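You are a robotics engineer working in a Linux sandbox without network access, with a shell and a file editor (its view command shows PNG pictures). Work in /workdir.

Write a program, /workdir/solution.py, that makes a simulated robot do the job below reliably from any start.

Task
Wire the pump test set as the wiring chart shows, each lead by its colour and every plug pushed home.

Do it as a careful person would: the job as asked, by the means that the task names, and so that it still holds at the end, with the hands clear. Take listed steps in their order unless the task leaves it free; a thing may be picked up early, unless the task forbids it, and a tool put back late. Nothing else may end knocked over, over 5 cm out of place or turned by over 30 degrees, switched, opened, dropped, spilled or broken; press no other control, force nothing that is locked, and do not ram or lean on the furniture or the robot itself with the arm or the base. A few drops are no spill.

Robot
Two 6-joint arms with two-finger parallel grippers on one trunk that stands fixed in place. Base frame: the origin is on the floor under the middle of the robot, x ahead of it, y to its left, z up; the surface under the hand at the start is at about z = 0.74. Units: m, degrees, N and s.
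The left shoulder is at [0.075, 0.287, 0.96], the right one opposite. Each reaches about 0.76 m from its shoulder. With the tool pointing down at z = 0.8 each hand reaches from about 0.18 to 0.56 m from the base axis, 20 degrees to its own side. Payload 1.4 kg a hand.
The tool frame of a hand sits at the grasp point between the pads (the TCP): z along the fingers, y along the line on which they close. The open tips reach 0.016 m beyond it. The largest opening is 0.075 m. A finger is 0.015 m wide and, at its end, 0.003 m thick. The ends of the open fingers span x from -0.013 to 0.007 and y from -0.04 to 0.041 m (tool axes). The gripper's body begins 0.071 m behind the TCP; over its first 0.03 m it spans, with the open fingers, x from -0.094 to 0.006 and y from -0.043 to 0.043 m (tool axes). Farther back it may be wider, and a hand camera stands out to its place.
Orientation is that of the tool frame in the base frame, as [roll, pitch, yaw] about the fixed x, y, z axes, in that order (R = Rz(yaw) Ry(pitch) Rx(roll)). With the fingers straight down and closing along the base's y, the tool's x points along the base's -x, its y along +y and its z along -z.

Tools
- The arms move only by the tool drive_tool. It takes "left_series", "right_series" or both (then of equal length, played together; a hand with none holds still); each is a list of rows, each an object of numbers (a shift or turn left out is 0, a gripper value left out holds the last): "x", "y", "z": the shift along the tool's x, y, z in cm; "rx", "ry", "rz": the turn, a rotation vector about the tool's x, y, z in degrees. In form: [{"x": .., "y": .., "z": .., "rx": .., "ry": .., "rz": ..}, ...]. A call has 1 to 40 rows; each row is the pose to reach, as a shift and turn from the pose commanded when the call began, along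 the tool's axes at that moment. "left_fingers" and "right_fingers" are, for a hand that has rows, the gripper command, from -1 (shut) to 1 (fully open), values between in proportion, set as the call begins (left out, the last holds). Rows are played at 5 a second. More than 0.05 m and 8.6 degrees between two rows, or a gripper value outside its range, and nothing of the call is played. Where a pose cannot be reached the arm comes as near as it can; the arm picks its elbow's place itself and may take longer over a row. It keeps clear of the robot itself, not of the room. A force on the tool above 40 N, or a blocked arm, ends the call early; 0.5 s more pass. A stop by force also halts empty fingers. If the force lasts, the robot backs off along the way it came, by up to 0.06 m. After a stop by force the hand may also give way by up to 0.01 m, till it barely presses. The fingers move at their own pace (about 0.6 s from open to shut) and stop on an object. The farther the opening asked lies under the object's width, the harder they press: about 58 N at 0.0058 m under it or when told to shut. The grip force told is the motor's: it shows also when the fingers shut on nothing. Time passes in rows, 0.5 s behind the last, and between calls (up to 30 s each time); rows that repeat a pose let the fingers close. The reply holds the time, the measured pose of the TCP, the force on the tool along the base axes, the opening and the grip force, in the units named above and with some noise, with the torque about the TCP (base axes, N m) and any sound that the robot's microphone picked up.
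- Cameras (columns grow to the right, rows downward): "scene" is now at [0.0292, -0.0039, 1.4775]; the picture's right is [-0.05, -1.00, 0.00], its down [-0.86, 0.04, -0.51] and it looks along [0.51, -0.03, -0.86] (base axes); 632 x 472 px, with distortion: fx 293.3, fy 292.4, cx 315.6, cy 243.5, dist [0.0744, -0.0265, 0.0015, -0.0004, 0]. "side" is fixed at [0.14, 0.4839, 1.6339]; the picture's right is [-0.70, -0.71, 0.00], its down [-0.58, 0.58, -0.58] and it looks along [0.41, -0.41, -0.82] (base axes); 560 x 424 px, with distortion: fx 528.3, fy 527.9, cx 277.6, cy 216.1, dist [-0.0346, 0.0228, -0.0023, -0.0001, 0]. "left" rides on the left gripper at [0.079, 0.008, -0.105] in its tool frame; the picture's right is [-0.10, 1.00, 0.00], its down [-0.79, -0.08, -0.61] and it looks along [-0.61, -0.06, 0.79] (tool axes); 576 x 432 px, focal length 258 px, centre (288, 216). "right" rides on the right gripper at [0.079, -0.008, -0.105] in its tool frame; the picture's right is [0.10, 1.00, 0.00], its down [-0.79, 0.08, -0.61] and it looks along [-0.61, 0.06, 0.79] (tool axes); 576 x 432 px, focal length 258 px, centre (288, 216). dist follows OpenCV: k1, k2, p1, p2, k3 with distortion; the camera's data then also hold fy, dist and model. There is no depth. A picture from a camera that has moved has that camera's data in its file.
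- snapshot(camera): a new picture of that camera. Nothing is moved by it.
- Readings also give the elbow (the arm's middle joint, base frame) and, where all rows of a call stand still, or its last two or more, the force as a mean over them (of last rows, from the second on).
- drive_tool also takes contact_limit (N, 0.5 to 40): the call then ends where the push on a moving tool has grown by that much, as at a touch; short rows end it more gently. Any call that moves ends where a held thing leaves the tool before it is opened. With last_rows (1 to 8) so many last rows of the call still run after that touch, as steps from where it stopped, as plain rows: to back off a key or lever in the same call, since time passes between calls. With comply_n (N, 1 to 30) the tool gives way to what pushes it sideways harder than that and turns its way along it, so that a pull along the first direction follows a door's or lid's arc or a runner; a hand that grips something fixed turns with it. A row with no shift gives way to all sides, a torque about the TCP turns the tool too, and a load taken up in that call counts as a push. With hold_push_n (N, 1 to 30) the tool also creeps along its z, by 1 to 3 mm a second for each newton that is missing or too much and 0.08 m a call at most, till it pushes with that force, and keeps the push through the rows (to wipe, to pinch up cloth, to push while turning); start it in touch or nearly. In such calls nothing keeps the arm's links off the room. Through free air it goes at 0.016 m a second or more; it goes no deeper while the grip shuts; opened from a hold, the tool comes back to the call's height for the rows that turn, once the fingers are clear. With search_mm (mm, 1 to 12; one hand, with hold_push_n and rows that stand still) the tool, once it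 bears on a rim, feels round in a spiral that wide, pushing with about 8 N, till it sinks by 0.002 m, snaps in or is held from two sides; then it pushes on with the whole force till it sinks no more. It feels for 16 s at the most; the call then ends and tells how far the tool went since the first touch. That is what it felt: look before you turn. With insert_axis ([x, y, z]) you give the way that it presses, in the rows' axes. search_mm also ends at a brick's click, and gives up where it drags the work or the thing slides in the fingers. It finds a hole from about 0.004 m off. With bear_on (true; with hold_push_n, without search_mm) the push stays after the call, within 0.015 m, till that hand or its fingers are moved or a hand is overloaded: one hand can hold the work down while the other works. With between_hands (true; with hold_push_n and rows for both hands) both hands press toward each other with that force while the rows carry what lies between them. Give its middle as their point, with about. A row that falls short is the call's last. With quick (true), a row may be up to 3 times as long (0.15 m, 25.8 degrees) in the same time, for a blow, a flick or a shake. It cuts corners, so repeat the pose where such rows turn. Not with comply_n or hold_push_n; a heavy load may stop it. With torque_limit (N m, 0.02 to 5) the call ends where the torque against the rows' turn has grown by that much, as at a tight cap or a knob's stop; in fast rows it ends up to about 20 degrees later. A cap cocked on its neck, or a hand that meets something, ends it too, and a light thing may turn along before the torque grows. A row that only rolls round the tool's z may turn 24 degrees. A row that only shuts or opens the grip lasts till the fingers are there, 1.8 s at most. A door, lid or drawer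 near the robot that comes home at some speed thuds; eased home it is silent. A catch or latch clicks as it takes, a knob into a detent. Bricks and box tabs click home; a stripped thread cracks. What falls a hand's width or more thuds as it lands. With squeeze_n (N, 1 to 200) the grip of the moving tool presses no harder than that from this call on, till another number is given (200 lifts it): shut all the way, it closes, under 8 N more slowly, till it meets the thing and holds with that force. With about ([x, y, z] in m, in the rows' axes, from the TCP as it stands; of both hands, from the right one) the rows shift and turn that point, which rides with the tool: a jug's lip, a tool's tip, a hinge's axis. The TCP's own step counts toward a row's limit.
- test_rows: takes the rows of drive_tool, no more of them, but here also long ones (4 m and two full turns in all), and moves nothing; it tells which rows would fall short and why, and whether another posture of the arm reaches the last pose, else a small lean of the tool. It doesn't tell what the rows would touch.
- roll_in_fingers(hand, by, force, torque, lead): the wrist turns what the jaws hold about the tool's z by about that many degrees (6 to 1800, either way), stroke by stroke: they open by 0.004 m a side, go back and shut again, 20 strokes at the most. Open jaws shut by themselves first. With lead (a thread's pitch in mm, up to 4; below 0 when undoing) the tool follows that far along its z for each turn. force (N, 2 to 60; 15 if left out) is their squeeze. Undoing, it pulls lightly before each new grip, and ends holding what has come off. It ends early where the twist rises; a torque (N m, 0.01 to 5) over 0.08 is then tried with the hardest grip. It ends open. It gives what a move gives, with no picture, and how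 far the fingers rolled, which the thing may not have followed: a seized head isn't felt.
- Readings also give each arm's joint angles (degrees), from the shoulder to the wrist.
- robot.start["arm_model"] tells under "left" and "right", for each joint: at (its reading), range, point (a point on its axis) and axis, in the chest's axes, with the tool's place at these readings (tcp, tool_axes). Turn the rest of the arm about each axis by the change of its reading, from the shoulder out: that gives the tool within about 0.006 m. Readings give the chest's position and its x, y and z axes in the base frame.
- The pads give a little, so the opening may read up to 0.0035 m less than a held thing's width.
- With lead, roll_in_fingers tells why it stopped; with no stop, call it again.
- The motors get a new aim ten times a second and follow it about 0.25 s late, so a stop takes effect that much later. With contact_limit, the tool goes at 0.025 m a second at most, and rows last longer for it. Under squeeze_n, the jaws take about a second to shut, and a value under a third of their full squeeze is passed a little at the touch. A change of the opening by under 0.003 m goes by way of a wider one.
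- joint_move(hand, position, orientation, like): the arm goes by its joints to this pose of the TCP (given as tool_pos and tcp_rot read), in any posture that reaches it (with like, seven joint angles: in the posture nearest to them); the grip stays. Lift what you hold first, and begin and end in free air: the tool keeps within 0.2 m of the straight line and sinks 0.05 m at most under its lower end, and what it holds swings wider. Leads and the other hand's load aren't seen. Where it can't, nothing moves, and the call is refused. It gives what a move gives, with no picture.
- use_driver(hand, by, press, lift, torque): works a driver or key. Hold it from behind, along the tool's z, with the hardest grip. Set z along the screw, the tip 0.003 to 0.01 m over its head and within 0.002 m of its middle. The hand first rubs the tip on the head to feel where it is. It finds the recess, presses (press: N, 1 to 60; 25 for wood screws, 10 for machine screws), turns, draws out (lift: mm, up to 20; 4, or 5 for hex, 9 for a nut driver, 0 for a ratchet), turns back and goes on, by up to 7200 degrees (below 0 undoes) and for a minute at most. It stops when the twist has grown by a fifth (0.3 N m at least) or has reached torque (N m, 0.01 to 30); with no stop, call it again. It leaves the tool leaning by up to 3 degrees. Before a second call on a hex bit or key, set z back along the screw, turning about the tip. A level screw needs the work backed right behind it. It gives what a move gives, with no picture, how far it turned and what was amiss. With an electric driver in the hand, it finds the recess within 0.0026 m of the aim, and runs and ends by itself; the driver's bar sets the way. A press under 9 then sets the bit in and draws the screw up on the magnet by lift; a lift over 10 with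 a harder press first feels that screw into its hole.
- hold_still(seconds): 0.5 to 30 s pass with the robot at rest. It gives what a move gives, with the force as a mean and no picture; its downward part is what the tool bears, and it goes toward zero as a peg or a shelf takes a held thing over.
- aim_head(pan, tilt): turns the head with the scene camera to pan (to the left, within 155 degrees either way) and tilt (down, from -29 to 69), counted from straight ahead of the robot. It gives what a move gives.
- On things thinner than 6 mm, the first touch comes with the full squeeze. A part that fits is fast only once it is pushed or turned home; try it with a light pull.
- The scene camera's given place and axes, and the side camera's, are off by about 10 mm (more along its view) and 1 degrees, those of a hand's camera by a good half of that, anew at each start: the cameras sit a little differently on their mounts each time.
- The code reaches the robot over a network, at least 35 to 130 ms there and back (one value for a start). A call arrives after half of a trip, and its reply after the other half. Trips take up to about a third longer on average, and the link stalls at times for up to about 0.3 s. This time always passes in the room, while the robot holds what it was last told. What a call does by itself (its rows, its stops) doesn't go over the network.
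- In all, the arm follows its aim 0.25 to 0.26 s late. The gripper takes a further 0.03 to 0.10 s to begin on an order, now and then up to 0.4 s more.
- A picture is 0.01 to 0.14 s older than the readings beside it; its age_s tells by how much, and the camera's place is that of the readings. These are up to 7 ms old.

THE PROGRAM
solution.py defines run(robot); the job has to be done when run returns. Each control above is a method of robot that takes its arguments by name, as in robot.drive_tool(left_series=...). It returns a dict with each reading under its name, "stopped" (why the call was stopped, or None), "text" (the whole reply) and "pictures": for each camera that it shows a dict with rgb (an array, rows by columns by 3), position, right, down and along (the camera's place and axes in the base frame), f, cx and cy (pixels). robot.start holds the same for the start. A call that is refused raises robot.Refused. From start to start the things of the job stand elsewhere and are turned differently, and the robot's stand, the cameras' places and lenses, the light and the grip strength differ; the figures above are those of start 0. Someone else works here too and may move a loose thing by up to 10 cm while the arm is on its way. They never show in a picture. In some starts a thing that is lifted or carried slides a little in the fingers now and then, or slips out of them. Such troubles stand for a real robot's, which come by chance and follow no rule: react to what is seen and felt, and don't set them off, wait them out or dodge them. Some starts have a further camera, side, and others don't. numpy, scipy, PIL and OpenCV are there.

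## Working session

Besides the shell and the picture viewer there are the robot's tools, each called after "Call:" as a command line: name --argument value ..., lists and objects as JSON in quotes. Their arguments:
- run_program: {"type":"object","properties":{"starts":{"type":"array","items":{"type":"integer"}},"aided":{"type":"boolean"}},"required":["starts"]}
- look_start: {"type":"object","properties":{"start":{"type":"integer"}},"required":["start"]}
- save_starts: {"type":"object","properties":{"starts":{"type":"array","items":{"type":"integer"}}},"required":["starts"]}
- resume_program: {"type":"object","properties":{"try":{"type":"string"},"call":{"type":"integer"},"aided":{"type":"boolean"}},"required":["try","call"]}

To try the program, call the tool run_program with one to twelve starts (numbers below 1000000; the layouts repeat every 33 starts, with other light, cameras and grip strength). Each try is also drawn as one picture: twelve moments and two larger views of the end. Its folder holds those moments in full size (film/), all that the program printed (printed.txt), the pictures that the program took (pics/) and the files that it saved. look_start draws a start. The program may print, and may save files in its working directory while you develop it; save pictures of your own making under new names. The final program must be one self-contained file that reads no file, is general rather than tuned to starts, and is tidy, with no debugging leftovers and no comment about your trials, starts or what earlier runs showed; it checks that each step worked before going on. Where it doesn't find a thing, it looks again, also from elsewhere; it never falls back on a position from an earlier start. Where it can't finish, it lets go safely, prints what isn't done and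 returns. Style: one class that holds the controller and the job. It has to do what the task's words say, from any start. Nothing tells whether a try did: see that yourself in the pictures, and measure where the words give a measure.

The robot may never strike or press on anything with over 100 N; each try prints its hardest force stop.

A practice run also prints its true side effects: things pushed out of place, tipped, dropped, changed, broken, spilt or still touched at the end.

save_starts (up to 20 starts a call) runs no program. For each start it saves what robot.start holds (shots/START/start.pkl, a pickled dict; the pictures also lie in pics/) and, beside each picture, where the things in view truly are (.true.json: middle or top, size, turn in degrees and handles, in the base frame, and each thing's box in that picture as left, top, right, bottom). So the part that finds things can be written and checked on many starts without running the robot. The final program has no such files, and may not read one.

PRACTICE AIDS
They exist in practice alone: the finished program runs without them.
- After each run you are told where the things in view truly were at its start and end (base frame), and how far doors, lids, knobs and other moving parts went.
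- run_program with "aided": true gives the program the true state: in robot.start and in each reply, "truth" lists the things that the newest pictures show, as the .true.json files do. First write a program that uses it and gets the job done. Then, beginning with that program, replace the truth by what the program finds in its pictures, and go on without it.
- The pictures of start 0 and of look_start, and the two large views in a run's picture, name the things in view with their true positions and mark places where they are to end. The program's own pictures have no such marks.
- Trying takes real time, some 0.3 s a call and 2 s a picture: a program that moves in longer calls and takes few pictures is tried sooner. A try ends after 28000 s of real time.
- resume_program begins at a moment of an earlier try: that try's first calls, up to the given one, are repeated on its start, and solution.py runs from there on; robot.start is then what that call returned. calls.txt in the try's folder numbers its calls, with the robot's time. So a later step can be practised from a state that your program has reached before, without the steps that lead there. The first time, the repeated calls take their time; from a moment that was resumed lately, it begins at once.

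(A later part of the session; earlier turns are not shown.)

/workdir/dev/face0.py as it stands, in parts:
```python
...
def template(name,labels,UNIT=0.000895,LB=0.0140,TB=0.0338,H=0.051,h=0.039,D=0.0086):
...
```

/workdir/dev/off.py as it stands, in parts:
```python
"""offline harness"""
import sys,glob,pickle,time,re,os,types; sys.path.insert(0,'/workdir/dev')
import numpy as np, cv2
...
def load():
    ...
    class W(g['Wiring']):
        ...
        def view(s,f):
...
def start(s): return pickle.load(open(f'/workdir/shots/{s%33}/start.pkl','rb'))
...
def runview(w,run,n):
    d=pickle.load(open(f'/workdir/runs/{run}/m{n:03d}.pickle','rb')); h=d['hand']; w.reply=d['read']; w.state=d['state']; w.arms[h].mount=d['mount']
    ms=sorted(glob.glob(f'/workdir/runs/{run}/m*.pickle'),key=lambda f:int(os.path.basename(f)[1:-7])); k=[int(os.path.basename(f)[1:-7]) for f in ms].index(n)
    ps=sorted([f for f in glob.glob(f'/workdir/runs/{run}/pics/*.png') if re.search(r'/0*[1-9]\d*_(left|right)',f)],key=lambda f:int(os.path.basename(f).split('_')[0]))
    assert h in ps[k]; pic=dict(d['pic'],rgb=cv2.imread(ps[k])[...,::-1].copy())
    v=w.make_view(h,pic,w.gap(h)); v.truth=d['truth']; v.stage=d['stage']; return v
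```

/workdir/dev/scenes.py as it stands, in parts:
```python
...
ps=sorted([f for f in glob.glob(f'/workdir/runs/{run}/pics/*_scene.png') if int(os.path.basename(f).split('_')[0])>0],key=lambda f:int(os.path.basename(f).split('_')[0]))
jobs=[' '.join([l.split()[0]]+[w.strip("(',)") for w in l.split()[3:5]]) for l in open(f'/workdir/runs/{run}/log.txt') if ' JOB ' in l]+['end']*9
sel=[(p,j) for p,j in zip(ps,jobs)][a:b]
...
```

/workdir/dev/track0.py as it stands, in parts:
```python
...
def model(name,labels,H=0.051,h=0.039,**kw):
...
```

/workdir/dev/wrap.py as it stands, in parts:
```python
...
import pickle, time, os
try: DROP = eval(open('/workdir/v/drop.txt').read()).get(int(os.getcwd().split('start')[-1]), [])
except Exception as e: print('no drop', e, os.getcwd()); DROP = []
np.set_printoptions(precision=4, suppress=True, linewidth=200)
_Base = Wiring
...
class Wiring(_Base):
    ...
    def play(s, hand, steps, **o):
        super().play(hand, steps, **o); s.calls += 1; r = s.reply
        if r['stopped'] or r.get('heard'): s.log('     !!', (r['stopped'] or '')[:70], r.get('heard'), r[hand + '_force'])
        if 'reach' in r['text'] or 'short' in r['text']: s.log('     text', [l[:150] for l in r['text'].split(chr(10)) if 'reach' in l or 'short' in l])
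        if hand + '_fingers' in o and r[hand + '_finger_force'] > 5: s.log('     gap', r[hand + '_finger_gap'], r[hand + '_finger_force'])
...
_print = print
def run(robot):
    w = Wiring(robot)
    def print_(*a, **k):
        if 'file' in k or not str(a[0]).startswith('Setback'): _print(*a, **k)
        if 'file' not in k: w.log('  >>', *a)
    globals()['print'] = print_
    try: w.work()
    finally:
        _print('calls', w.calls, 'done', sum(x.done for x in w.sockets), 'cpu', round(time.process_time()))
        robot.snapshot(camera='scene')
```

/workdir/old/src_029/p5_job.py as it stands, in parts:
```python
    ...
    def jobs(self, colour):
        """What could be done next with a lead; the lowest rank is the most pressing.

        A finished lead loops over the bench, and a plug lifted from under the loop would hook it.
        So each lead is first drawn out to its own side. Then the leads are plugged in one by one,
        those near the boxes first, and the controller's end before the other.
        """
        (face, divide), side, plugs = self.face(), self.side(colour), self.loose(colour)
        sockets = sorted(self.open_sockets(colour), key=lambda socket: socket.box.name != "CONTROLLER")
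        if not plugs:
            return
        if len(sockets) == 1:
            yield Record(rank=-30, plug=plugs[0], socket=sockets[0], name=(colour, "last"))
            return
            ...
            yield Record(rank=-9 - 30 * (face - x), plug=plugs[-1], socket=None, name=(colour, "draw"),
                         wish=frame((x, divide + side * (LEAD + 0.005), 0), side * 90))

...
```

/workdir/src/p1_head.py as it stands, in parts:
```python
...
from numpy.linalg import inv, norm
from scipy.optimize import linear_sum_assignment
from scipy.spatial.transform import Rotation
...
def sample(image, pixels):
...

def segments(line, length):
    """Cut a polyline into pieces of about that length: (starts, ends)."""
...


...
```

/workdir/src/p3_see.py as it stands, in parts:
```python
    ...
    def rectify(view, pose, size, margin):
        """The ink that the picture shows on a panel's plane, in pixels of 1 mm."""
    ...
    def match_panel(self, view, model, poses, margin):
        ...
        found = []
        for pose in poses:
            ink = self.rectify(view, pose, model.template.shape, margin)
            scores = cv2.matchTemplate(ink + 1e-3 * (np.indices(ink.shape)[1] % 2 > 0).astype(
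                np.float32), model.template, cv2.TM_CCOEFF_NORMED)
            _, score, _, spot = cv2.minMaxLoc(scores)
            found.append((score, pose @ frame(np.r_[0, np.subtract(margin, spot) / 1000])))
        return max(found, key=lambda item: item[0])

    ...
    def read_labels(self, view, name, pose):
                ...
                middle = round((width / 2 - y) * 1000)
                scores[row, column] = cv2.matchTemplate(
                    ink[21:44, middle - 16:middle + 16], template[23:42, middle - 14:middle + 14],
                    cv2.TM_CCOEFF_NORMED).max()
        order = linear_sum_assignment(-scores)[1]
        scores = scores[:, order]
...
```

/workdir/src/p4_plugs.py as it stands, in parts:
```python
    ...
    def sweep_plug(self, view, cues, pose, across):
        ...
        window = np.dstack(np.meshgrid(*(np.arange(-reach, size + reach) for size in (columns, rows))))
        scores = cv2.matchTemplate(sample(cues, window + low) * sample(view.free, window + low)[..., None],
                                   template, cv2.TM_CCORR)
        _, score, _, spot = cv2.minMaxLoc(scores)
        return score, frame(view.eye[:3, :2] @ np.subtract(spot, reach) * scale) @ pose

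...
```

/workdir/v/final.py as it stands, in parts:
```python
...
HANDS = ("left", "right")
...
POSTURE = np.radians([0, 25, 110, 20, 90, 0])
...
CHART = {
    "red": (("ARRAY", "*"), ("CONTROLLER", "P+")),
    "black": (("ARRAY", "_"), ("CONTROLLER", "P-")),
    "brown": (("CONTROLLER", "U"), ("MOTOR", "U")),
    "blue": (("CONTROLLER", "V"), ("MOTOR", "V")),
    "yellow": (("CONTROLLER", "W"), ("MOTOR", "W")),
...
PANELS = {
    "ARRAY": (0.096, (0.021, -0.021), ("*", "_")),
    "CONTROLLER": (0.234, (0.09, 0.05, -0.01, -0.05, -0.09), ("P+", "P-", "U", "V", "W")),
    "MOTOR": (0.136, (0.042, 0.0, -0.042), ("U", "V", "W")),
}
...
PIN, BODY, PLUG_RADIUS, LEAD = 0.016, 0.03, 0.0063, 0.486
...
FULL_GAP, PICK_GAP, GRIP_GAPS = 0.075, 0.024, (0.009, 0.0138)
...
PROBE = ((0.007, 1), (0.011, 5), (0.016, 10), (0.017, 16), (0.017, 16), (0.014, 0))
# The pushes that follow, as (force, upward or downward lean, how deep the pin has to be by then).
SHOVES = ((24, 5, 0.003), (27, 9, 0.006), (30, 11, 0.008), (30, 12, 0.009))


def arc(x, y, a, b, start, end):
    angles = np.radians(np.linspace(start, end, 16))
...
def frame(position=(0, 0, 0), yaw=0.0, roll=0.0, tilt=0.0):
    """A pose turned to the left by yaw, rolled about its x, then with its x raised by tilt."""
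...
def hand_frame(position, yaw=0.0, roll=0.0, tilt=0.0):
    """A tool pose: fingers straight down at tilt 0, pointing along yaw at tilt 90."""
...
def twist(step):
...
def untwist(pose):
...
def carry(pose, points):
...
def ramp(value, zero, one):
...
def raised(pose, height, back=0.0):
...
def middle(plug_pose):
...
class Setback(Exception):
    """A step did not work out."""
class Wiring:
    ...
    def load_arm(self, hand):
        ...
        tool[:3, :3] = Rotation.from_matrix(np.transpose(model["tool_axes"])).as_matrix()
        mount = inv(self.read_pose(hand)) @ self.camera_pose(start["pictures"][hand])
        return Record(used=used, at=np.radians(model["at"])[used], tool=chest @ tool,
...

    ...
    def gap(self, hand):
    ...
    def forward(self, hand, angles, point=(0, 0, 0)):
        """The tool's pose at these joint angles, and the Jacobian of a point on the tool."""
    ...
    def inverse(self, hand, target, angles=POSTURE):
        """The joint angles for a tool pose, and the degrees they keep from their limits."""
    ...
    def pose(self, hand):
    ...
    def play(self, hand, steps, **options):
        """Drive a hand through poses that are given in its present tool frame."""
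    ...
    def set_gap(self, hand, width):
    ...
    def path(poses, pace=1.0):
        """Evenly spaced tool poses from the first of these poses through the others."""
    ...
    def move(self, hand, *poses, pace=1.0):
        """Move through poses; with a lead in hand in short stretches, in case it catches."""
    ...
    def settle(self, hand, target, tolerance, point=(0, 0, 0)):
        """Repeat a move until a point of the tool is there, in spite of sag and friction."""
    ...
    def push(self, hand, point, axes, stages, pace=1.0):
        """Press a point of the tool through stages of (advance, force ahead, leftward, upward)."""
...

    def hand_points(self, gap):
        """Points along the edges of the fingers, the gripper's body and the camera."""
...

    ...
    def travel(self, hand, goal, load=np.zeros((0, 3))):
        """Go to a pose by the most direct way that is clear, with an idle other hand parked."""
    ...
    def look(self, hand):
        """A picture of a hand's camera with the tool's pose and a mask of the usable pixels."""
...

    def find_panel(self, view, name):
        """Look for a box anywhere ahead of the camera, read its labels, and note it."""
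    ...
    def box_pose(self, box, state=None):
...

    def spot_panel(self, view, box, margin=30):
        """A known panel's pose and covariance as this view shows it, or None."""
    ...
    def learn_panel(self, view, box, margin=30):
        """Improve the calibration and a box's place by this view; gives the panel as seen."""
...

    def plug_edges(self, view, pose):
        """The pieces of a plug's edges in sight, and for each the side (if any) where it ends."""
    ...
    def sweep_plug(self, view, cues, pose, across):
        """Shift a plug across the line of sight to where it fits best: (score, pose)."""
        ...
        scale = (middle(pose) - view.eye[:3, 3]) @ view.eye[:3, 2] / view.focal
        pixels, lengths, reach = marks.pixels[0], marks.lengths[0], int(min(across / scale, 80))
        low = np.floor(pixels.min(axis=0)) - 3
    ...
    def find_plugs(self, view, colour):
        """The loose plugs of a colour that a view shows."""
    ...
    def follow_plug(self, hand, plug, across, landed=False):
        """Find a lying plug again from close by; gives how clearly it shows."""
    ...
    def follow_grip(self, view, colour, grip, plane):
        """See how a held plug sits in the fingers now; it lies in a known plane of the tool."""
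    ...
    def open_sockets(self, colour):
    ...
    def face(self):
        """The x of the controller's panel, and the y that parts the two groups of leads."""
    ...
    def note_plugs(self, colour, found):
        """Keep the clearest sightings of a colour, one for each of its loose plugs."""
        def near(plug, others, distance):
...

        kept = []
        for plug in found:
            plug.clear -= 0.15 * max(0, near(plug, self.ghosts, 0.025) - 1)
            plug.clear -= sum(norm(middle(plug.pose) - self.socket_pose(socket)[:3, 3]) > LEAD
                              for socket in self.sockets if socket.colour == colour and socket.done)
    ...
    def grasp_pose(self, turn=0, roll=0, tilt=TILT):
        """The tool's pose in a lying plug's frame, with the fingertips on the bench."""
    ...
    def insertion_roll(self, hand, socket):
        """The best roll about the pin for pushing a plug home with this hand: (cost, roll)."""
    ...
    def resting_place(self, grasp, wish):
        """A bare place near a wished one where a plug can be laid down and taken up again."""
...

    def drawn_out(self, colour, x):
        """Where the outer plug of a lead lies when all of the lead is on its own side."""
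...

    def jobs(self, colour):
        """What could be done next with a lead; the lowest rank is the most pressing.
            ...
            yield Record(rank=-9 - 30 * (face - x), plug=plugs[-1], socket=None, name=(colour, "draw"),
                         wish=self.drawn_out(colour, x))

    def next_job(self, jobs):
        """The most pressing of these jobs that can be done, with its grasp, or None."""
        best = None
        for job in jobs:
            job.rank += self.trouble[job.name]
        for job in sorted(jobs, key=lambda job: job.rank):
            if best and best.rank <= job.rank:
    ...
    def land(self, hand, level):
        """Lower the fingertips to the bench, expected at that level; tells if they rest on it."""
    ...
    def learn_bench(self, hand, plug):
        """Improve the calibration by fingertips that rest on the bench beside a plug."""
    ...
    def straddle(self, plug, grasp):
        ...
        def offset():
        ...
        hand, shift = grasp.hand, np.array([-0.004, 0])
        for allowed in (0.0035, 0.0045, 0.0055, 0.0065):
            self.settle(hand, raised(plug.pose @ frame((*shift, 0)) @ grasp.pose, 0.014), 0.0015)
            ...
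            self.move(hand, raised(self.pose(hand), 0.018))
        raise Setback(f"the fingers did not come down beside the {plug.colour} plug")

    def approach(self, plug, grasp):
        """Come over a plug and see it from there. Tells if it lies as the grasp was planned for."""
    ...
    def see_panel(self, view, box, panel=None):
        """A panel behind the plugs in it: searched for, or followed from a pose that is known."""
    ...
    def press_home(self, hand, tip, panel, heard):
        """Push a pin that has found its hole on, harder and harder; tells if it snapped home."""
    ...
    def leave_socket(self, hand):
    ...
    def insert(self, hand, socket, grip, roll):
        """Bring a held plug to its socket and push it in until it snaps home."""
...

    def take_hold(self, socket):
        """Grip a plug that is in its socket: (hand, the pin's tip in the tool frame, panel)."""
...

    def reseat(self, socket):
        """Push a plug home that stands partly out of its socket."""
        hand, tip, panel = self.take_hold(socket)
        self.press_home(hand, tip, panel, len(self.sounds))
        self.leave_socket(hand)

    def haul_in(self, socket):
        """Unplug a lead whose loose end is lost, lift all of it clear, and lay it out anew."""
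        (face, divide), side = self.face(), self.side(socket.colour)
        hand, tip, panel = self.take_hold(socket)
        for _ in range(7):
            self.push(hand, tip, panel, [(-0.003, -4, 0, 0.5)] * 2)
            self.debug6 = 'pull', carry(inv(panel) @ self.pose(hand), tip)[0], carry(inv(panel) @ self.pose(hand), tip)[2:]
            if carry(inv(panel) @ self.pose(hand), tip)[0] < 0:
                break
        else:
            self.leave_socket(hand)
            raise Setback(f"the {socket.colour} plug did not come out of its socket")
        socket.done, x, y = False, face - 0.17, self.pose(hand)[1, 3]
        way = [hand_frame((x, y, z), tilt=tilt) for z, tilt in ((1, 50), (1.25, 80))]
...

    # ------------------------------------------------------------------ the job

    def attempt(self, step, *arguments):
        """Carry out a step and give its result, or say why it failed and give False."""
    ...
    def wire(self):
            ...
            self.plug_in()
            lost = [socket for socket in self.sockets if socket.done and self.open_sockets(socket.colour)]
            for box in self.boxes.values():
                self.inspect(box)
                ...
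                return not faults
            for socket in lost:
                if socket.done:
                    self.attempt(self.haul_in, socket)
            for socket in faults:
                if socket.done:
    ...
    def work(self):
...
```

```bash
cd /workdir && cat > dev/prof.py <<'EOF'
import sys; sys.path.insert(0,'/workdir/dev')
from off import *
import cProfile,pstats
g=load(); globals().update({k:v for k,v in g.items() if not k.startswith('__')})
run='031_start23'; w=W(start(23))
ns=sorted(int(os.path.basename(f)[1:-7]) for f in glob.glob(f'/workdir/runs/{run}/m*.pickle'))
log=open(f'/workdir/runs/{run}/log.txt').read()
def T(name,f,n=1):
    t=time.process_time(); t2=time.time()
    for _ in range(n): r=f()
    print(f'{name:14s} cpu {(time.process_time()-t)/n*1000:8.1f} ms wall {(time.time()-t2)/n*1000:8.1f}'); return r
v=T('runview',lambda:runview(w,run,ns[0]))
T('find_panel',lambda:w.find_panel(v,'ARRAY'))
v=runview(w,run,ns[1]); w.find_panel(v,'CONTROLLER')
v=runview(w,run,ns[2]); w.find_panel(v,'MOTOR'); print(w.boxes.keys())
for colour, ends in CHART.items():
    for name, label in ends:
        box = w.boxes[name]; w.sockets.append(Record(colour=colour, box=box, label=label, done=False, out=0,y=PANELS[name][1][box.labels.index(label)]))
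v=runview(w,run,ns[4])
T('spot_panel',lambda:w.spot_panel(v,w.boxes['CONTROLLER']))
for c in CHART: w.note_plugs(c,T('find '+c,lambda:w.find_plugs(v,c)))
T('inverse',lambda:w.inverse('left',hand_frame((.35,.2,.8),20,0,37)),20)
T('forward',lambda:w.forward('left',POSTURE),200)
T('frame',lambda:frame((1,2,3),1,2,3),1000)
T('twist',lambda:twist(np.ones(6)),1000)
T('untwist',lambda:untwist(np.eye(4)),1000)
T('hand_points',lambda:w.hand_points(.02),20)
T('pose',lambda:w.pose('left'),50)
T('face',lambda:w.face(),50)
jobs=[j for c in CHART for j in w.jobs(c)]; print(len(jobs))
j=T('next_job',lambda:w.next_job(jobs))
T('resting',lambda:w.resting_place(j.grasp,j.plug.pose))
T('learn',lambda:w.learn_panel(v,w.boxes['CONTROLLER']))
w.play=lambda *a,**k:None
w.move=lambda *a,**k:None
T('travel',lambda:w.travel('left',hand_frame((.35,.2,.8),20,0,37)))
T('push',lambda:w.push('left',np.zeros(3),np.eye(4),[(a,f,0,0) for a,f in PROBE],.6))
w.look=lambda h:v
p=w.plugs[0]
T('follow .04',lambda:w.follow_plug('left',p,.04))
T('follow .014',lambda:w.follow_plug('left',p,.014))
T('follow .009',lambda:w.follow_plug('left',p,.009))
T('grip',lambda:w.follow_grip(v,p.colour,inv(w.grasp_pose()),inv(w.grasp_pose())))
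T('plug_edges',lambda:w.plug_edges(v,p.pose),20)
T('sweep',lambda:w.sweep_plug(v,v.chroma[...,[0,1,1]],p.pose,.012),20)
print(len(ns),'pictures', log.count(' see '),log.count(' pan '),log.count('JOB'))
EOF
python3 dev/prof.py; echo; OPENBLAS_NUM_THREADS=1 OPENCV_FOR_THREADS_NUM=1 python3 dev/prof.py
```

```text
runview        cpu     56.1 ms wall     56.6
find_panel     cpu   1293.5 ms wall   1298.5
dict_keys(['ARRAY', 'CONTROLLER', 'MOTOR'])
spot_panel     cpu    974.9 ms wall    975.0
find red       cpu    121.7 ms wall    121.3
find black     cpu   1668.5 ms wall   1665.6
find brown     cpu    801.2 ms wall    797.9
find blue      cpu     16.8 ms wall     15.2
find yellow    cpu   1757.8 ms wall   1756.3
inverse        cpu      1.7 ms wall      1.7
forward        cpu      0.1 ms wall      0.1
frame          cpu      0.0 ms wall      0.0
twist          cpu      0.0 ms wall      0.0
untwist        cpu      0.1 ms wall      0.1
hand_points    cpu      1.3 ms wall      1.3
pose           cpu      0.3 ms wall      0.3
face           cpu      0.8 ms wall      0.8
4
next_job       cpu      8.4 ms wall      8.4
resting        cpu    312.6 ms wall    312.7
learn          cpu    968.1 ms wall    968.2
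travel         cpu      6.5 ms wall      6.5
push           cpu    154.9 ms wall    155.0
follow .04     cpu   1617.8 ms wall   1618.1
follow .014    cpu    515.5 ms wall    515.5
follow .009    cpu    372.9 ms wall    373.0
grip           cpu    504.9 ms wall    504.9
plug_edges     cpu      2.1 ms wall      2.1
sweep          cpu     12.8 ms wall     12.8
111 pictures 84 23 15

runview        cpu     30.3 ms wall     30.5
find_panel     cpu   1251.3 ms wall   1251.5
dict_keys(['ARRAY', 'CONTROLLER', 'MOTOR'])
spot_panel     cpu    908.1 ms wall    908.3
find red       cpu     99.0 ms wall     99.2
find black     cpu   1662.6 ms wall   1663.1
find brown     cpu    791.5 ms wall    791.7
find blue      cpu     16.3 ms wall     16.3
find yellow    cpu   1795.8 ms wall   1796.1
inverse        cpu      1.8 ms wall      1.8
forward        cpu      0.1 ms wall      0.1
frame          cpu      0.0 ms wall      0.0
twist          cpu      0.0 ms wall      0.0
untwist        cpu      0.1 ms wall      0.1
hand_points    cpu      1.3 ms wall      1.3
pose           cpu      0.3 ms wall      0.3
face           cpu      0.8 ms wall      0.8
4
next_job       cpu      8.9 ms wall      9.2
resting        cpu    314.9 ms wall    315.0
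learn          cpu    930.8 ms wall    930.9
travel         cpu      6.3 ms wall      6.3
push           cpu    158.0 ms wall    158.1
follow .04     cpu   1580.1 ms wall   1580.4
follow .014    cpu    505.9 ms wall    506.1
follow .009    cpu    367.0 ms wall    367.1
grip           cpu    496.9 ms wall    497.0
plug_edges     cpu      2.2 ms wall      2.2
sweep          cpu     12.7 ms wall     12.7
111 pictures 84 23 15
```

```bash
cd /workdir && cat >> dev/prof.py <<'EOF'
pr=cProfile.Profile(); pr.enable()
w.find_plugs(v,'yellow'); w.follow_plug('left',p,.04); w.follow_plug('left',p,.014); w.follow_plug('left',p,.009); w.follow_plug('left',p,.009); w.spot_panel(v,w.boxes['CONTROLLER']); w.follow_grip(v,p.colour,inv(w.grasp_pose()),inv(w.grasp_pose()))
pr.disable(); pstats.Stats(pr).sort_stats('tottime').print_stats(14)
EOF
python3 dev/prof.py | tail -22 | cut -c1-150
```

```text
         337802 function calls (337106 primitive calls) in 4.372 seconds

   Ordered by: internal time
   List reduced from 234 to 14 due to restriction <14>

   ncalls  tottime  percall  cumtime  percall filename:lineno(function)
      247    2.337    0.009    2.337    0.009 {matchTemplate}
     2451    0.291    0.000    0.292    0.000 /workdir/v/gen.py:161(project)
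      232    0.269    0.001    0.625    0.003 /workdir/v/gen.py:710(plug_edges)
      751    0.143    0.000    0.143    0.000 {remap}
     5032    0.110    0.000    0.110    0.000 {method 'reduce' of 'numpy.ufunc' objects}
      696    0.093    0.000    0.244    0.000 /workdir/v/gen.py:743(<genexpr>)
      232    0.081    0.000    1.023    0.004 /workdir/v/gen.py:740(plug_marks)
      172    0.075    0.000    2.501    0.015 /workdir/v/gen.py:763(sweep_plug)
     2428    0.072    0.000    0.072    0.000 /workdir/v/gen.py:148(carry)
       60    0.038    0.001    0.716    0.012 /workdir/v/gen.py:752(likeness)
       18    0.035    0.002    0.078    0.004 /workdir/v/gen.py:690(tint)
```

```bash
cd /workdir && cat > /tmp/t.py <<'EOF'
import numpy as np, cv2, time
from scipy import fft
def corr(image, template):
    size=[fft.next_fast_len(n, True) for n in image.shape[:2]]
    a,b=(fft.rfft2(x,size,axes=(0,1)) for x in (image,template))
    r,c=np.subtract(image.shape[:2],template.shape[:2])+1
    return fft.irfft2(np.einsum('ijk,ijk->ij',a,b.conj()),size)[:r,:c]
for (h,w,r) in ((30,70,15),(90,40,60),(100,50,21),(120,50,16)):
    im=np.random.rand(h+2*r,w+2*r,3).astype('f4'); t=np.random.rand(h,w,3).astype('f4')
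    for n,f in (('cv',lambda:cv2.matchTemplate(im,t,cv2.TM_CCORR)),('fft',lambda:corr(im,t))):
        t0=time.time()
        for _ in range(30): o=f()
        print(h,w,r,n,round((time.time()-t0)/30*1000,2),o[3,4],o.dtype)
im=np.random.rand(126,294).astype('f4'); t=np.random.rand(66,234).astype('f4')
t0=time.time()
for _ in range(30): cv2.matchTemplate(im,t,cv2.TM_CCOEFF_NORMED)
print((time.time()-t0)/30*1000)
t0=time.time()
for _ in range(30): cv2.matchTemplate((im*255).astype('u1'),(t*255).astype('u1'),cv2.TM_CCOEFF_NORMED)
print((time.time()-t0)/30*1000)
t0=time.time()
for _ in range(30): cv2.morphologyEx(im, cv2.MORPH_TOPHAT, np.ones((21, 21)))
print((time.time()-t0)/30*1000)
EOF
python3 /tmp/t.py
```

```text
30 70 15 cv 7.98 1597.7783 float32
30 70 15 fft 0.25 1597.778 float32
90 40 60 cv 20.33 2668.73 float32
90 40 60 fft 1.39 2668.7297 float32
100 50 21 cv 12.72 3747.894 float32
100 50 21 fft 0.46 3747.894 float32
120 50 16 cv 13.09 4514.0693 float32
120 50 16 fft 0.49 4514.0693 float32
7.394671440124512
7.300734519958496
0.16662279764811197
```

```bash
cd /workdir && cp -r src old/src_031 && python3 - <<'EOF'
import re
p='src/p1_head.py'; s=open(p).read()
s=s.replace("from scipy.optimize import","from scipy import fft\nfrom scipy.optimize import")
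s=s.replace('''def segments(line, length):''','''def correlate(image, template):
    """The sum of a template's products with each window of an image, over all channels."""
    size = [fft.next_fast_len(count, True) for count in image.shape[:2]]
    whole, part = (fft.rfft2(np.atleast_3d(each), size, axes=(0, 1)) for each in (image, template))
    rows, columns = np.subtract(image.shape[:2], template.shape[:2]) + 1
    return fft.irfft2(np.einsum("ijk,ijk->ij", whole, part.conj()), size)[:rows, :columns]


def resemble(image, template):
    """The correlation coefficient of a template with each window of an image."""
    template, mean = template - template.mean(), np.full_like(template, 1 / template.size)
    variance = np.maximum(correlate(image ** 2, mean) - correlate(image, mean) ** 2, 0) + 1e-6
    return correlate(image, template) / norm(template) / np.sqrt(variance * template.size)


def segments(line, length):''')
open(p,'w').write(s)
p='src/p3_see.py'; s=open(p).read()
old=s[s.index("            ink = self.rectify(view, pose, model.template.shape, margin)"):s.index("            found.append((score, pose @ frame(np.r_[0")]
s=s.replace(old,'''            ink = self.rectify(view, pose, model.template.shape, margin)
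            _, score, _, spot = cv2.minMaxLoc(resemble(ink, model.template))
''')
old=s[s.index("                scores[row, column] = cv2.matchTemplate("):s.index("        order = linear_sum")]
s=s.replace(old,'''                scores[row, column] = resemble(ink[21:44, middle - 16:middle + 16],
                                               template[23:42, middle - 14:middle + 14]).max()
''')
open(p,'w').write(s)
p='src/p4_plugs.py'; s=open(p).read()
old=s[s.index("        scores = cv2.matchTemplate(sample(cues"):s.index("        return score, frame(view.eye[:3, :2] @ np.subtract(spot")]
s=s.replace(old,'''        seen = sample(cues, window + low) * sample(view.free, window + low)[..., None]
        _, score, _, spot = cv2.minMaxLoc(correlate(seen, template))
''')
open(p,'w').write(s)
EOF
python3 dev/prof.py | grep -v '^ *$' | cut -c1-130 | head -42
cat > dev/edge.py <<'EOF'
import sys,glob,pickle,os,numpy as np
for run in sys.argv[1:]:
    best={}; far={}; face=None
    for f in sorted(glob.glob(f'{run}/m*.pickle'),key=lambda f:int(os.path.basename(f)[1:-7])):
        m=pickle.load(open(f,'rb')); st=m['state']
        if st[15]==0: continue
        face=.46 if st[15]<.485 else .51; c=st[16]
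        for t in m['truth'] or []:
            if t['name'].endswith(' plug') and t['centre'][2]<.76:
                k=t['name'][:-5]; d=t['centre'][0]-face+.26
                if d<best.get('x',(9,))[0]: best['x']=(round(d*1000),k,os.path.basename(f)[1:-7],round((t['centre'][1]-c)*1000)) if False else (d,k,os.path.basename(f)[1:-7],round((t['centre'][1]-c)*1000))
                y=t['centre'][1]-c
                if y>best.get('l',(-9,))[0]: best['l']=(y,k,os.path.basename(f)[1:-7])
                if y<best.get('r',(9,))[0]: best['r']=(y,k,os.path.basename(f)[1:-7])
    print(run[5:],*[(k,round(v[0]*1000),*v[1:]) for k,v in sorted(best.items())])
EOF
python3 dev/edge.py runs/028_* runs/029_* runs/031_start2*
```

```text
runview        cpu     28.7 ms wall     28.7
find_panel     cpu   1196.6 ms wall   1195.8
dict_keys(['ARRAY', 'CONTROLLER', 'MOTOR'])
spot_panel     cpu    455.2 ms wall    455.4
find red       cpu     84.0 ms wall     82.4
find black     cpu    726.5 ms wall    725.1
find brown     cpu    373.7 ms wall    372.4
find blue      cpu     19.1 ms wall     16.4
find yellow    cpu    796.1 ms wall    793.0
inverse        cpu      1.8 ms wall      1.8
forward        cpu      0.1 ms wall      0.1
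frame          cpu      0.0 ms wall      0.0
twist          cpu      0.0 ms wall      0.0
untwist        cpu      0.1 ms wall      0.1
hand_points    cpu      1.3 ms wall      1.3
pose           cpu      0.3 ms wall      0.3
face           cpu      0.7 ms wall      0.7
4
next_job       cpu      8.3 ms wall      8.3
resting        cpu    318.9 ms wall    319.2
learn          cpu    465.0 ms wall    465.1
travel         cpu      5.9 ms wall      5.9
push           cpu    152.8 ms wall    153.0
follow .04     cpu    524.9 ms wall    525.1
follow .014    cpu    285.0 ms wall    285.2
follow .009    cpu    241.6 ms wall    241.7
grip           cpu    271.7 ms wall    271.8
plug_edges     cpu      2.1 ms wall      2.1
sweep          cpu      5.4 ms wall      5.4
111 pictures 84 23 15
         405446 function calls (404750 primitive calls) in 2.230 seconds
   Ordered by: internal time
   List reduced from 264 to 14 due to restriction <14>
   ncalls  tottime  percall  cumtime  percall filename:lineno(function)
     2451    0.279    0.000    0.279    0.000 /workdir/v/gen.py:162(project)
      232    0.253    0.001    0.598    0.003 /workdir/v/gen.py:723(plug_edges)
      751    0.142    0.000    0.142    0.000 {remap}
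     5107    0.109    0.000    0.109    0.000 {method 'reduce' of 'numpy.ufunc' objects}
      794    0.107    0.000    0.107    0.000 {built-in method scipy.fft._pocketfft.pypocketfft.r2c}
      696    0.098    0.000    0.248    0.000 /workdir/v/gen.py:756(<genexpr>)
      232    0.082    0.000    1.000    0.004 /workdir/v/gen.py:753(plug_marks)
     2428    0.075    0.000    0.076    0.000 /workdir/v/gen.py:149(carry)
028_start5 ('l', 485, 'red', '274') ('r', -472, 'yellow', '197') ('x', 52, 'blue', '008', 175)
028_start7 ('l', 492, 'red', '094') ('r', -462, 'blue', '284') ('x', 49, 'blue', '008', -290)
029_start10 ('l', 493, 'red', '174') ('r', -467, 'yellow', '424') ('x', 45, 'red', '008', 327)
029_start11 ('l', 499, 'black', '304') ('r', -454, 'brown', '268') ('x', 43, 'blue', '008', 171)
029_start12 ('l', 511, 'black', '328') ('r', -624, 'blue', '134') ('x', 48, 'blue', '008', 148)
029_start13 ('l', 498, 'red', '568') ('r', -467, 'yellow', '202') ('x', 45, 'blue', '008', -313)
029_start14 ('l', 495, 'black', '210') ('r', -456, 'blue', '178') ('x', 61, 'blue', '071', -4)
029_start15 ('l', 662, 'red', '202') ('r', -470, 'yellow', '241') ('x', -52, 'red', '453', 101)
029_start8 ('l', 492, 'red', '063') ('r', -462, 'blue', '234') ('x', 39, 'blue', '008', -213)
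029_start9 ('l', 576, 'black', '232') ('r', -451, 'brown', '168') ('x', 45, 'blue', '008', 160)
031_start20 ('l', 483, 'black', '281') ('r', -474, 'brown', '277') ('x', 45, 'blue', '061', -14)
031_start21 ('l', 492, 'black', '176') ('r', -461, 'blue', '063') ('x', 47, 'blue', '063', -9)
031_start22 ('l', 506, 'red', '456') ('r', -597, 'blue', '353') ('x', 49, 'blue', '008', -227)
031_start23 ('l', 493, 'red', '128') ('r', -467, 'yellow', '277') ('x', 53, 'blue', '008', 132)
031_start24 ('l', 496, 'red', '210') ('r', -460, 'blue', '284') ('x', 49, 'blue', '008', 190)
031_start25 ('l', 498, 'red', '427') ('r', -648, 'yellow', '307') ('x', 36, 'blue', '008', -303)
031_start26 ('l', 501, 'black', '149') ('r', -457, 'brown', '227') ('x', 53, 'blue', '008', 299)
031_start27 ('l', 501, 'red', '565') ('r', -467, 'blue', '104') ('x', 55, 'yellow', '008', 234)
```

```bash
cd /workdir && awk '$1>=583 && $1<=668' runs/031_start22/log.txt | cut -c1-170; python3 dev/rv.py 031_start22 4 0.7 $(awk '$1>=583 && $1<=626 && $3=="see" {print $4}' runs/031_start22/log.txt | head -8)
```

```text
583 t1062 JOB ('blue', 'last') [464.5 -414.7 744.2 y-81.7 p-0.0] MOTO V right lay turn=15 tilt=10 lean=22 roll=0 cost=43
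586 t1071      see 586 [472.4 -422.0 734.7 y-71.7 p-8.5] in tool [-23.1 -23.1  93.1] 0.47 0.97
588 t1077      see 588 [481.3 -422.8 731.1 y-75.6 p-9.9] in tool [-13.6  -7.6  46. ] 0.54 0.83
594 t1084      settle 6 1.7 [-0.  -0.1  0. ]
596 t1085      see 596 [488.1 -418.6 729.2 y-68.0 p-10.3] in tool [-13.5  -4.3  33.7] 0.49 0.83
596 t1085      landed [-0.4 -2.6 13.8] shift [-0.3 -0.5] tips 0.7392 [-6.7, 0.3, 13.0]
603 t1092      settle 6 1.6 [-0.  -0.2 -0.2]
604 t1094      !! stopped in row 3 (right hand): the force on the tool changed by as muc None [0.2, -0.3, 2.1]
605 t1094      see 605 [491.1 -416.5 730.8 y-70.9 p-8.5] in tool [-17.2  -3.2  34.9] 0.53 0.78
605 t1094      landed [-2.3 -8.8 14.9] shift [2.1 2.6] tips 0.7415 [0.2, -0.3, 2.1]
612 t1100      settle 6 4.9 [0.7 0.5 0.1]
614 t1102      see 614 [487.5 -405.5 732.6 y-62.2 p-3.7] in tool [  3.7 -11.9  27. ] 0.50 0.91
614 t1102      landed [16.3  7.9 15.3] shift [-1.1 -3.3] tips 0.7423 [-2.9, 0.0, 13.5]
621 t1109      settle 6 4.2 [-0.2 -0.9 -0.2]
623 t1111      see 623 [487.7 -402.9 739.5 y-68.0 p-0.8] in tool [-18.9  -0.3  24.5] 0.34 0.79
623 t1111      landed [-1.8 -8.5  6. ] shift [2.7 1.3] tips 0.7393 [-3.6, -2.8, 8.0]
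624 t1113   >> Setback: the fingers did not come down beside the blue plug.
625 t1114   done 9
626 t1114 JOB ('blue', 'last') [485.8 -402.4 741.7 y-68.0 p0.0] MOTO V right lay turn=15 tilt=10 lean=22 roll=0 cost=55
628 t1117      see 628 [481.2 -404.8 743.0 y-57.9 p-2.3] in tool [-13.2 -38.5  82. ] 0.37 0.95
630 t1123      see 630 [485.5 -409.5 741.2 y-59.7 p-10.4] in tool [-17.8 -15.2  41.4] 0.53 0.95
635 t1128      see 635 [492.1 -406.0 738.2 y-58.3 p-11.3] in tool [-17.4  -3.5  26.5] 0.51 0.88
635 t1128      landed [-2.4 -3.6  6. ] shift [-0.5 -1.3] tips 0.7406 [-4.5, 1.4, 5.8]
644 t1136      see 644 [494.5 -402.0 736.9 y-55.1 p-12.5] in tool [-10.7  -2.6  26.9] 0.54 0.86
644 t1136      landed [ 3.6 -2.9  6.5] shift [-1.7 -1.1] tips 0.7402 [-4.3, 0.9, 5.1]
651 t1143      settle 6 1.0 [ 0.  -0.1 -0. ]
655 t1146      see 655 [497.9 -398.0 736.5 y-53.6 p-12.3] in tool [-14.1  -2.7  27.8] 0.54 0.85
655 t1146      landed [ 0.5 -4.3  7.1] shift [-0.7 -0.8] tips 0.7404 [-3.7, 1.5, 5.6]
665 t1155      see 665 [501.2 -393.7 736.1 y-52.2 p-10.2] in tool [-13.1  -2.5  27.8] 0.50 0.85
665 t1155      landed [ 1.7 -4.2  8.1] shift [-0.7 -0.9] tips 0.7403 [-5.0, 0.8, 6.2]
666 t1157   >> Setback: the fingers did not come down beside the blue plug.
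667 t1158   done 9
668 t1158 JOB ('blue', 'last') [499.4 -393.6 740.7 y-52.2 p0.0] MOTO V right lay turn=0 tilt=10 lean=22 roll=0 cost=60
```

View /workdir/v/a.png

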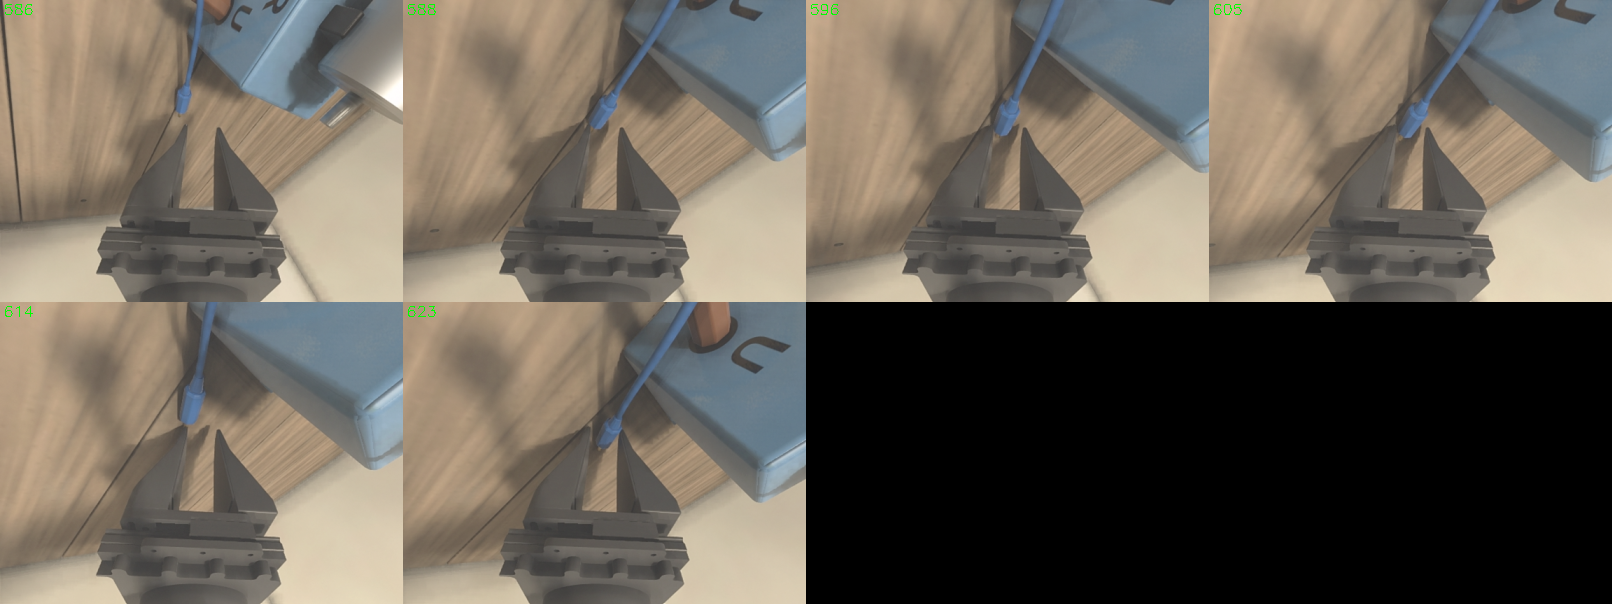

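```bash
cd /workdir && for d in runs/029_* runs/031_start2* runs/031_start18; do grep -B3 -A1 -E 'met something|held back' $d/log.txt | sed "s|^|${d:5} |" | cut -c1-175; done | grep -v -- ' --$' | head -90
```

```text
029_start11 377 t668      depth -32 15.9 [0.2 5.8] [-1.0, 0.1, -4.0] [(0.445, 0.249, 0.788)]
029_start11 378 t671      !! stopped in row 11 (left hand): the force on the tool passed its limit  None [-2.3, 0.7, 0.7]
029_start11 380 t673      !! stopped in row 2 (left hand): the force on the tool passed its limit a None [-2.4, 1.0, 1.3]
029_start11 380 t673   >> Setback: the left hand met something (stopped in row 2 (left hand): the force on the tool passed its limit at 40 N (the readings are from after the s
029_start11 383 t677   >> Setback: the left hand was held back.
029_start11 386 t680   >> Setback: the left hand was held back.
029_start11 387 t682      !! stopped in row 5 (left hand): the force on the tool changed by as much None [0.4, -0.2, -0.5]
029_start11 912 t1545 JOB ('black', 'last') [446.5 238.7 745.1 y-0.8 p-0.0] ARRA _ left lay turn=-15 tilt=37 lean=22 roll=0 cost=40
029_start11 916 t1553      see 916 [485.2 235.5 762.7 y-0.9 p2.2] in tool [-23.5  -5.4  99.5] 0.51 0.82
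029_start11 917 t1558      !! stopped in row 6 (left hand): the force on the tool passed its limit a None [0.1, -0.3, 0.0]
029_start11 917 t1558   >> Setback: the left hand met something (stopped in row 6 (left hand): the force on the tool passed its limit at 40 N (the readings are from after the 
029_start11 918 t1559   done 9
029_start11 998 t1696      see 998 [467.9 251.8 774.6 y0.4 p-2.2] in tool [-14.6  -1.7  42.4] 0.50 0.89
029_start11 998 t1696      landed [-3.5 -0.9 12.5] shift [ 3.  -0.4] tips 0.7827 [-10.5, 2.1, 6.3]
029_start11 1002 t1700      !! stopped in row 1 (left hand): the force on the tool passed its limit a None [2.0, -0.3, -0.3]
029_start11 1002 t1700   >> Setback: the left hand met something (stopped in row 1 (left hand): the force on the tool passed its limit at 40 N (the readings are from after the
029_start11 1003 t1701   done 9
029_start11 1253 t2236      see 1253 [361.9 693.5 751.0 y162.5 p1.3] in tool [ 7.9 17.4 81.1] 0.26 0.56
029_start11 1255 t2239      see 1255 [359.7 693.4 756.6 y165.0 p7.8] in tool [13.8 18.6 47.4] 0.36 0.57
029_start11 1258 t2246      !! stopped in row 2 (left hand): the force on the tool passed its limit a None [3.0, 4.1, 0.5]
029_start11 1258 t2246   >> Setback: the left hand met something (stopped in row 2 (left hand): the force on the tool passed its limit at 41 N (the readings are from after the
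029_start11 1258 t2246   done 9
031_start21 460 t946      landed [ 2.3 -1.2  0.9] shift [-0.6  1.9] tips 0.7414 [-3.2, -0.4, 7.6]
031_start21 461 t948      gap 0.0117 56.5
031_start21 465 t951      !! stopped in row 2 (left hand): the held thing left the tool; the comman None [-4.7, 1.6, 0.7]
031_start21 465 t951   >> Setback: the left hand met something (stopped in row 2 (left hand): the held thing left the tool; the commanded pose is now the measured one).
031_start21 466 t952   done 3
031_start22 469 t886   >> Setback: the blue plug is not as planned
031_start22 470 t887   done 6
031_start22 472 t892      !! stopped in row 14 (right hand): the arm was blocked; the commanded pos None [0.8, 0.3, 0.5]
031_start22 472 t892   >> Setback: the right hand met something (stopped in row 14 (right hand): the arm was blocked; the commanded pose is now the measured one).
031_start22 475 t897 survey 5 blue[254 -55 y121]1.63 blue[467 -465 y-88]1.59
031_start25 447 t836      see 447 [355.3 -207.0 744.5 y88.7 p0.2] in tool [-22.3   0.3  30.6] 0.53 0.93
031_start25 447 t836      landed [-1.  -0.3  1.1] shift [-0.6  0.1] tips 0.7412 [-2.3, -0.8, 7.4]
031_start25 448 t838      gap 0.0119 52.2
031_start25 455 t845   >> Setback: the right hand was held back.
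031_start25 467 t858   laid [397.2 -212.5 746.3 y88.7 p0.0] wish [355.5 -212.5 746.4 y88.7 p0.0]
031_start18 581 t1222 JOB ('black', 1) [351.8 694.0 746.2 y175.3 p0.0] ARRA _ left lay turn=180 tilt=10 lean=0 roll=0 cost=32
031_start18 584 t1230      see 584 [354.5 694.7 744.0 y176.7 p-1.4] in tool [ 9.9 15.2 90.1] 0.17 0.49
031_start18 585 t1236      !! stopped in row 2 (left hand): the force on the tool passed its limit a None [0.3, 1.2, 1.0]
031_start18 585 t1236   >> Setback: the left hand met something (stopped in row 2 (left hand): the force on the tool passed its limit at 40 N (the readings are from after the 
031_start18 585 t1236   done 6
031_start18 655 t1335 DROP black
031_start18 663 t1343      text ["left hand out of reach, approached as far as the arm can: row 2 (row 2: the arm would meet the robot's body; short by 0.025 m and 4.0 degrees
031_start18 664 t1344      text ["left hand out of reach, approached as far as the arm can: row 1 (row 1: the arm would meet the robot's body; short by 0.029 m and 4.0 degrees
031_start18 665 t1345   >> Setback: the left hand was held back.
031_start18 675 t1356   laid [394.3 157.7 746.3 y-23.6 p-0.0] wish [370.8 127.7 747.7 y-23.6 p-0.0]
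```

```bash
cd /workdir && python3 - <<'EOF'
p='src/p5_job.py'; s=open(p).read()
# drop haul_in
a=s.index("    def haul_in(self, socket):"); b=s.index("    # ------------------------------------------------------------------ the job")
s=s[:a]+s[b:]
s=s.replace('''            lost = [socket for socket in self.sockets if socket.done and self.open_sockets(socket.colour)]
''','')
s=s.replace('''            for socket in lost:
                if socket.done:
                    self.attempt(self.haul_in, socket)
''','')
a=s.index("    def drawn_out(self, colour, x):"); b=s.index("    def jobs(self, colour):")
s=s[:a]+s[b:]
s=s.replace("wish=self.drawn_out(colour, x))","wish=frame((x, divide + side * (LEAD + 0.005), 0), side * 90))")
# merge take_hold into reseat
a=s.index("    def take_hold(self, socket):"); b=s.index("    # ------------------------------------------------------------------ the job")
s=s[:a]+'''    def reseat(self, socket):
        """Grip a plug that stands partly out of its socket, and push it home."""
        _, roll, hand = min((*self.insertion_roll(hand, socket), hand) for hand in HANDS)
        grasp = self.grasp_pose()
        held = frame((-socket.out, socket.y, 0), roll=roll) @ grasp
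        self.set_gap(hand, PICK_GAP)
        self.travel(hand, raised(self.box_pose(socket.box) @ held, 0.07, 0.04))
        panel = self.see_panel(self.look(hand), socket.box)
        if panel is None:
            raise Setback(f"the {socket.box.name} panel was not recognised")
        self.settle(hand, raised(panel @ held, 0.022, 0.008), 0.002)
        panel = self.see_panel(self.look(hand), socket.box, panel)
        self.settle(hand, panel @ held, 0.0015)
        self.set_gap(hand, 0)
        if GRIP_GAPS[0] < self.gap(hand) < GRIP_GAPS[1]:
            self.press_home(hand, carry(inv(grasp), (PIN, 0, 0)), panel, len(self.sounds))
        self.leave_socket(hand)

'''+s[b:]
s=s.replace('''        kept = []
        for plug in found:
            plug.clear -= 0.15 * max(0, near(plug, self.ghosts, 0.025) - 1)
''','''        kept, divide = [], self.face()[1]
        for plug in found:
            plug.clear -= 0.15 * max(0, near(plug, self.ghosts, 0.025) - 1)
            plug.clear -= 0.5 * ramp(abs(middle(plug.pose)[1] - divide) - LEAD, 0.08, 0.16)
''')
old=s[s.index("        for allowed in (0.0035, 0.0045, 0.0055, 0.0065):"):s.index("        raise Setback(f\"the fingers did not come down")]
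new='''        for slack in (0, 0.001, 0.002, 0.003):
            self.settle(hand, raised(plug.pose @ frame((*shift, 0)) @ grasp.pose, 0.014), 0.0015)
            landed = self.land(hand, plug.pose[2, 3] - PLUG_RADIUS)
            shift = 0.7 * (shift - offset()[:2])
            self.follow_plug(hand, plug, 0.009, landed)
            error = np.abs(offset())
            self.debug5 = offset(), shift
            if landed and error[2] < 0.001:
                self.learn_bench(hand, plug)
            allowed = (0.0035 + slack, 0.0035, 0.0055) if grasp.direct else (
                0.0065 + slack, 0.0035 + slack, 0.0055 + 3 * slack)
            if np.all(error < allowed):
                return
            self.move(hand, raised(self.pose(hand), 0.018))
'''
s=s.replace(old,new)
s=s.replace('''        best = None
        for job in jobs:
            job.rank += self.trouble[job.name]
''','''        best, jobs = None, [job for job in jobs if self.trouble[job.name] < HOPELESS]
        for job in jobs:
            job.rank += self.trouble[job.name]
''')
open(p,'w').write(s)
p='src/p1_head.py'; s=open(p).read()
s=s.replace('''SHOVES = ((24, 5, 0.003), (27, 9, 0.006), (30, 11, 0.008), (30, 12, 0.009))
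''','''SHOVES = ((24, 5, 0.003), (27, 9, 0.006), (30, 11, 0.008), (30, 12, 0.009))
# Each attempt at a job adds to its trouble; with this much it is given up.
HOPELESS = 120
''')
open(p,'w').write(s)
p='src/p4_plugs.py'; s=open(p).read()
s=s.replace("int(min(across / scale, 80))","int(np.clip(across / scale, 1, 80))")
open(p,'w').write(s)
p='dev/wrap.py'; s=open(p).read()
a=s.index("try: DROP"); b=s.index("np.set_printoptions")
s=s[:a]+"class Cap(BaseException): pass\n"+s[b:]
a=s.index("    def haul_in"); b=s.index("    def approach")
s=s[:a]+s[b:]
s=s.replace("        super().play(hand, steps, **o); s.calls += 1; r = s.reply\n","        if s.calls > 1500: raise Cap\n        super().play(hand, steps, **o); s.calls += 1; r = s.reply\n")
s=s.replace("    try: w.work()\n","    try: w.work()\n    except Cap: _print('CAP')\n")
open(p,'w').write(s)
EOF
cat > build.sh <<'EOF'
#!/bin/bash
cd /workdir; cat src/p*.py > v/dev.py; grep -v '^ *self\.debug' v/dev.py > v/final.py
if [ "$1" = final ]; then cp v/final.py solution.py; else cat v/dev.py dev/wrap.py > solution.py; fi
python3 -m py_compile solution.py && wc -l solution.py
EOF
./build.sh && python3 dev/prof.py | head -8
```

```text
1578 solution.py
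runview        cpu     29.8 ms wall     29.9
find_panel     cpu   1220.7 ms wall   1220.2
dict_keys(['ARRAY', 'CONTROLLER', 'MOTOR'])
spot_panel     cpu    442.3 ms wall    442.4
find red       cpu     62.4 ms wall     61.1
find black     cpu    709.9 ms wall    708.7
find brown     cpu    360.6 ms wall    359.0
find blue      cpu     16.4 ms wall     14.9
```

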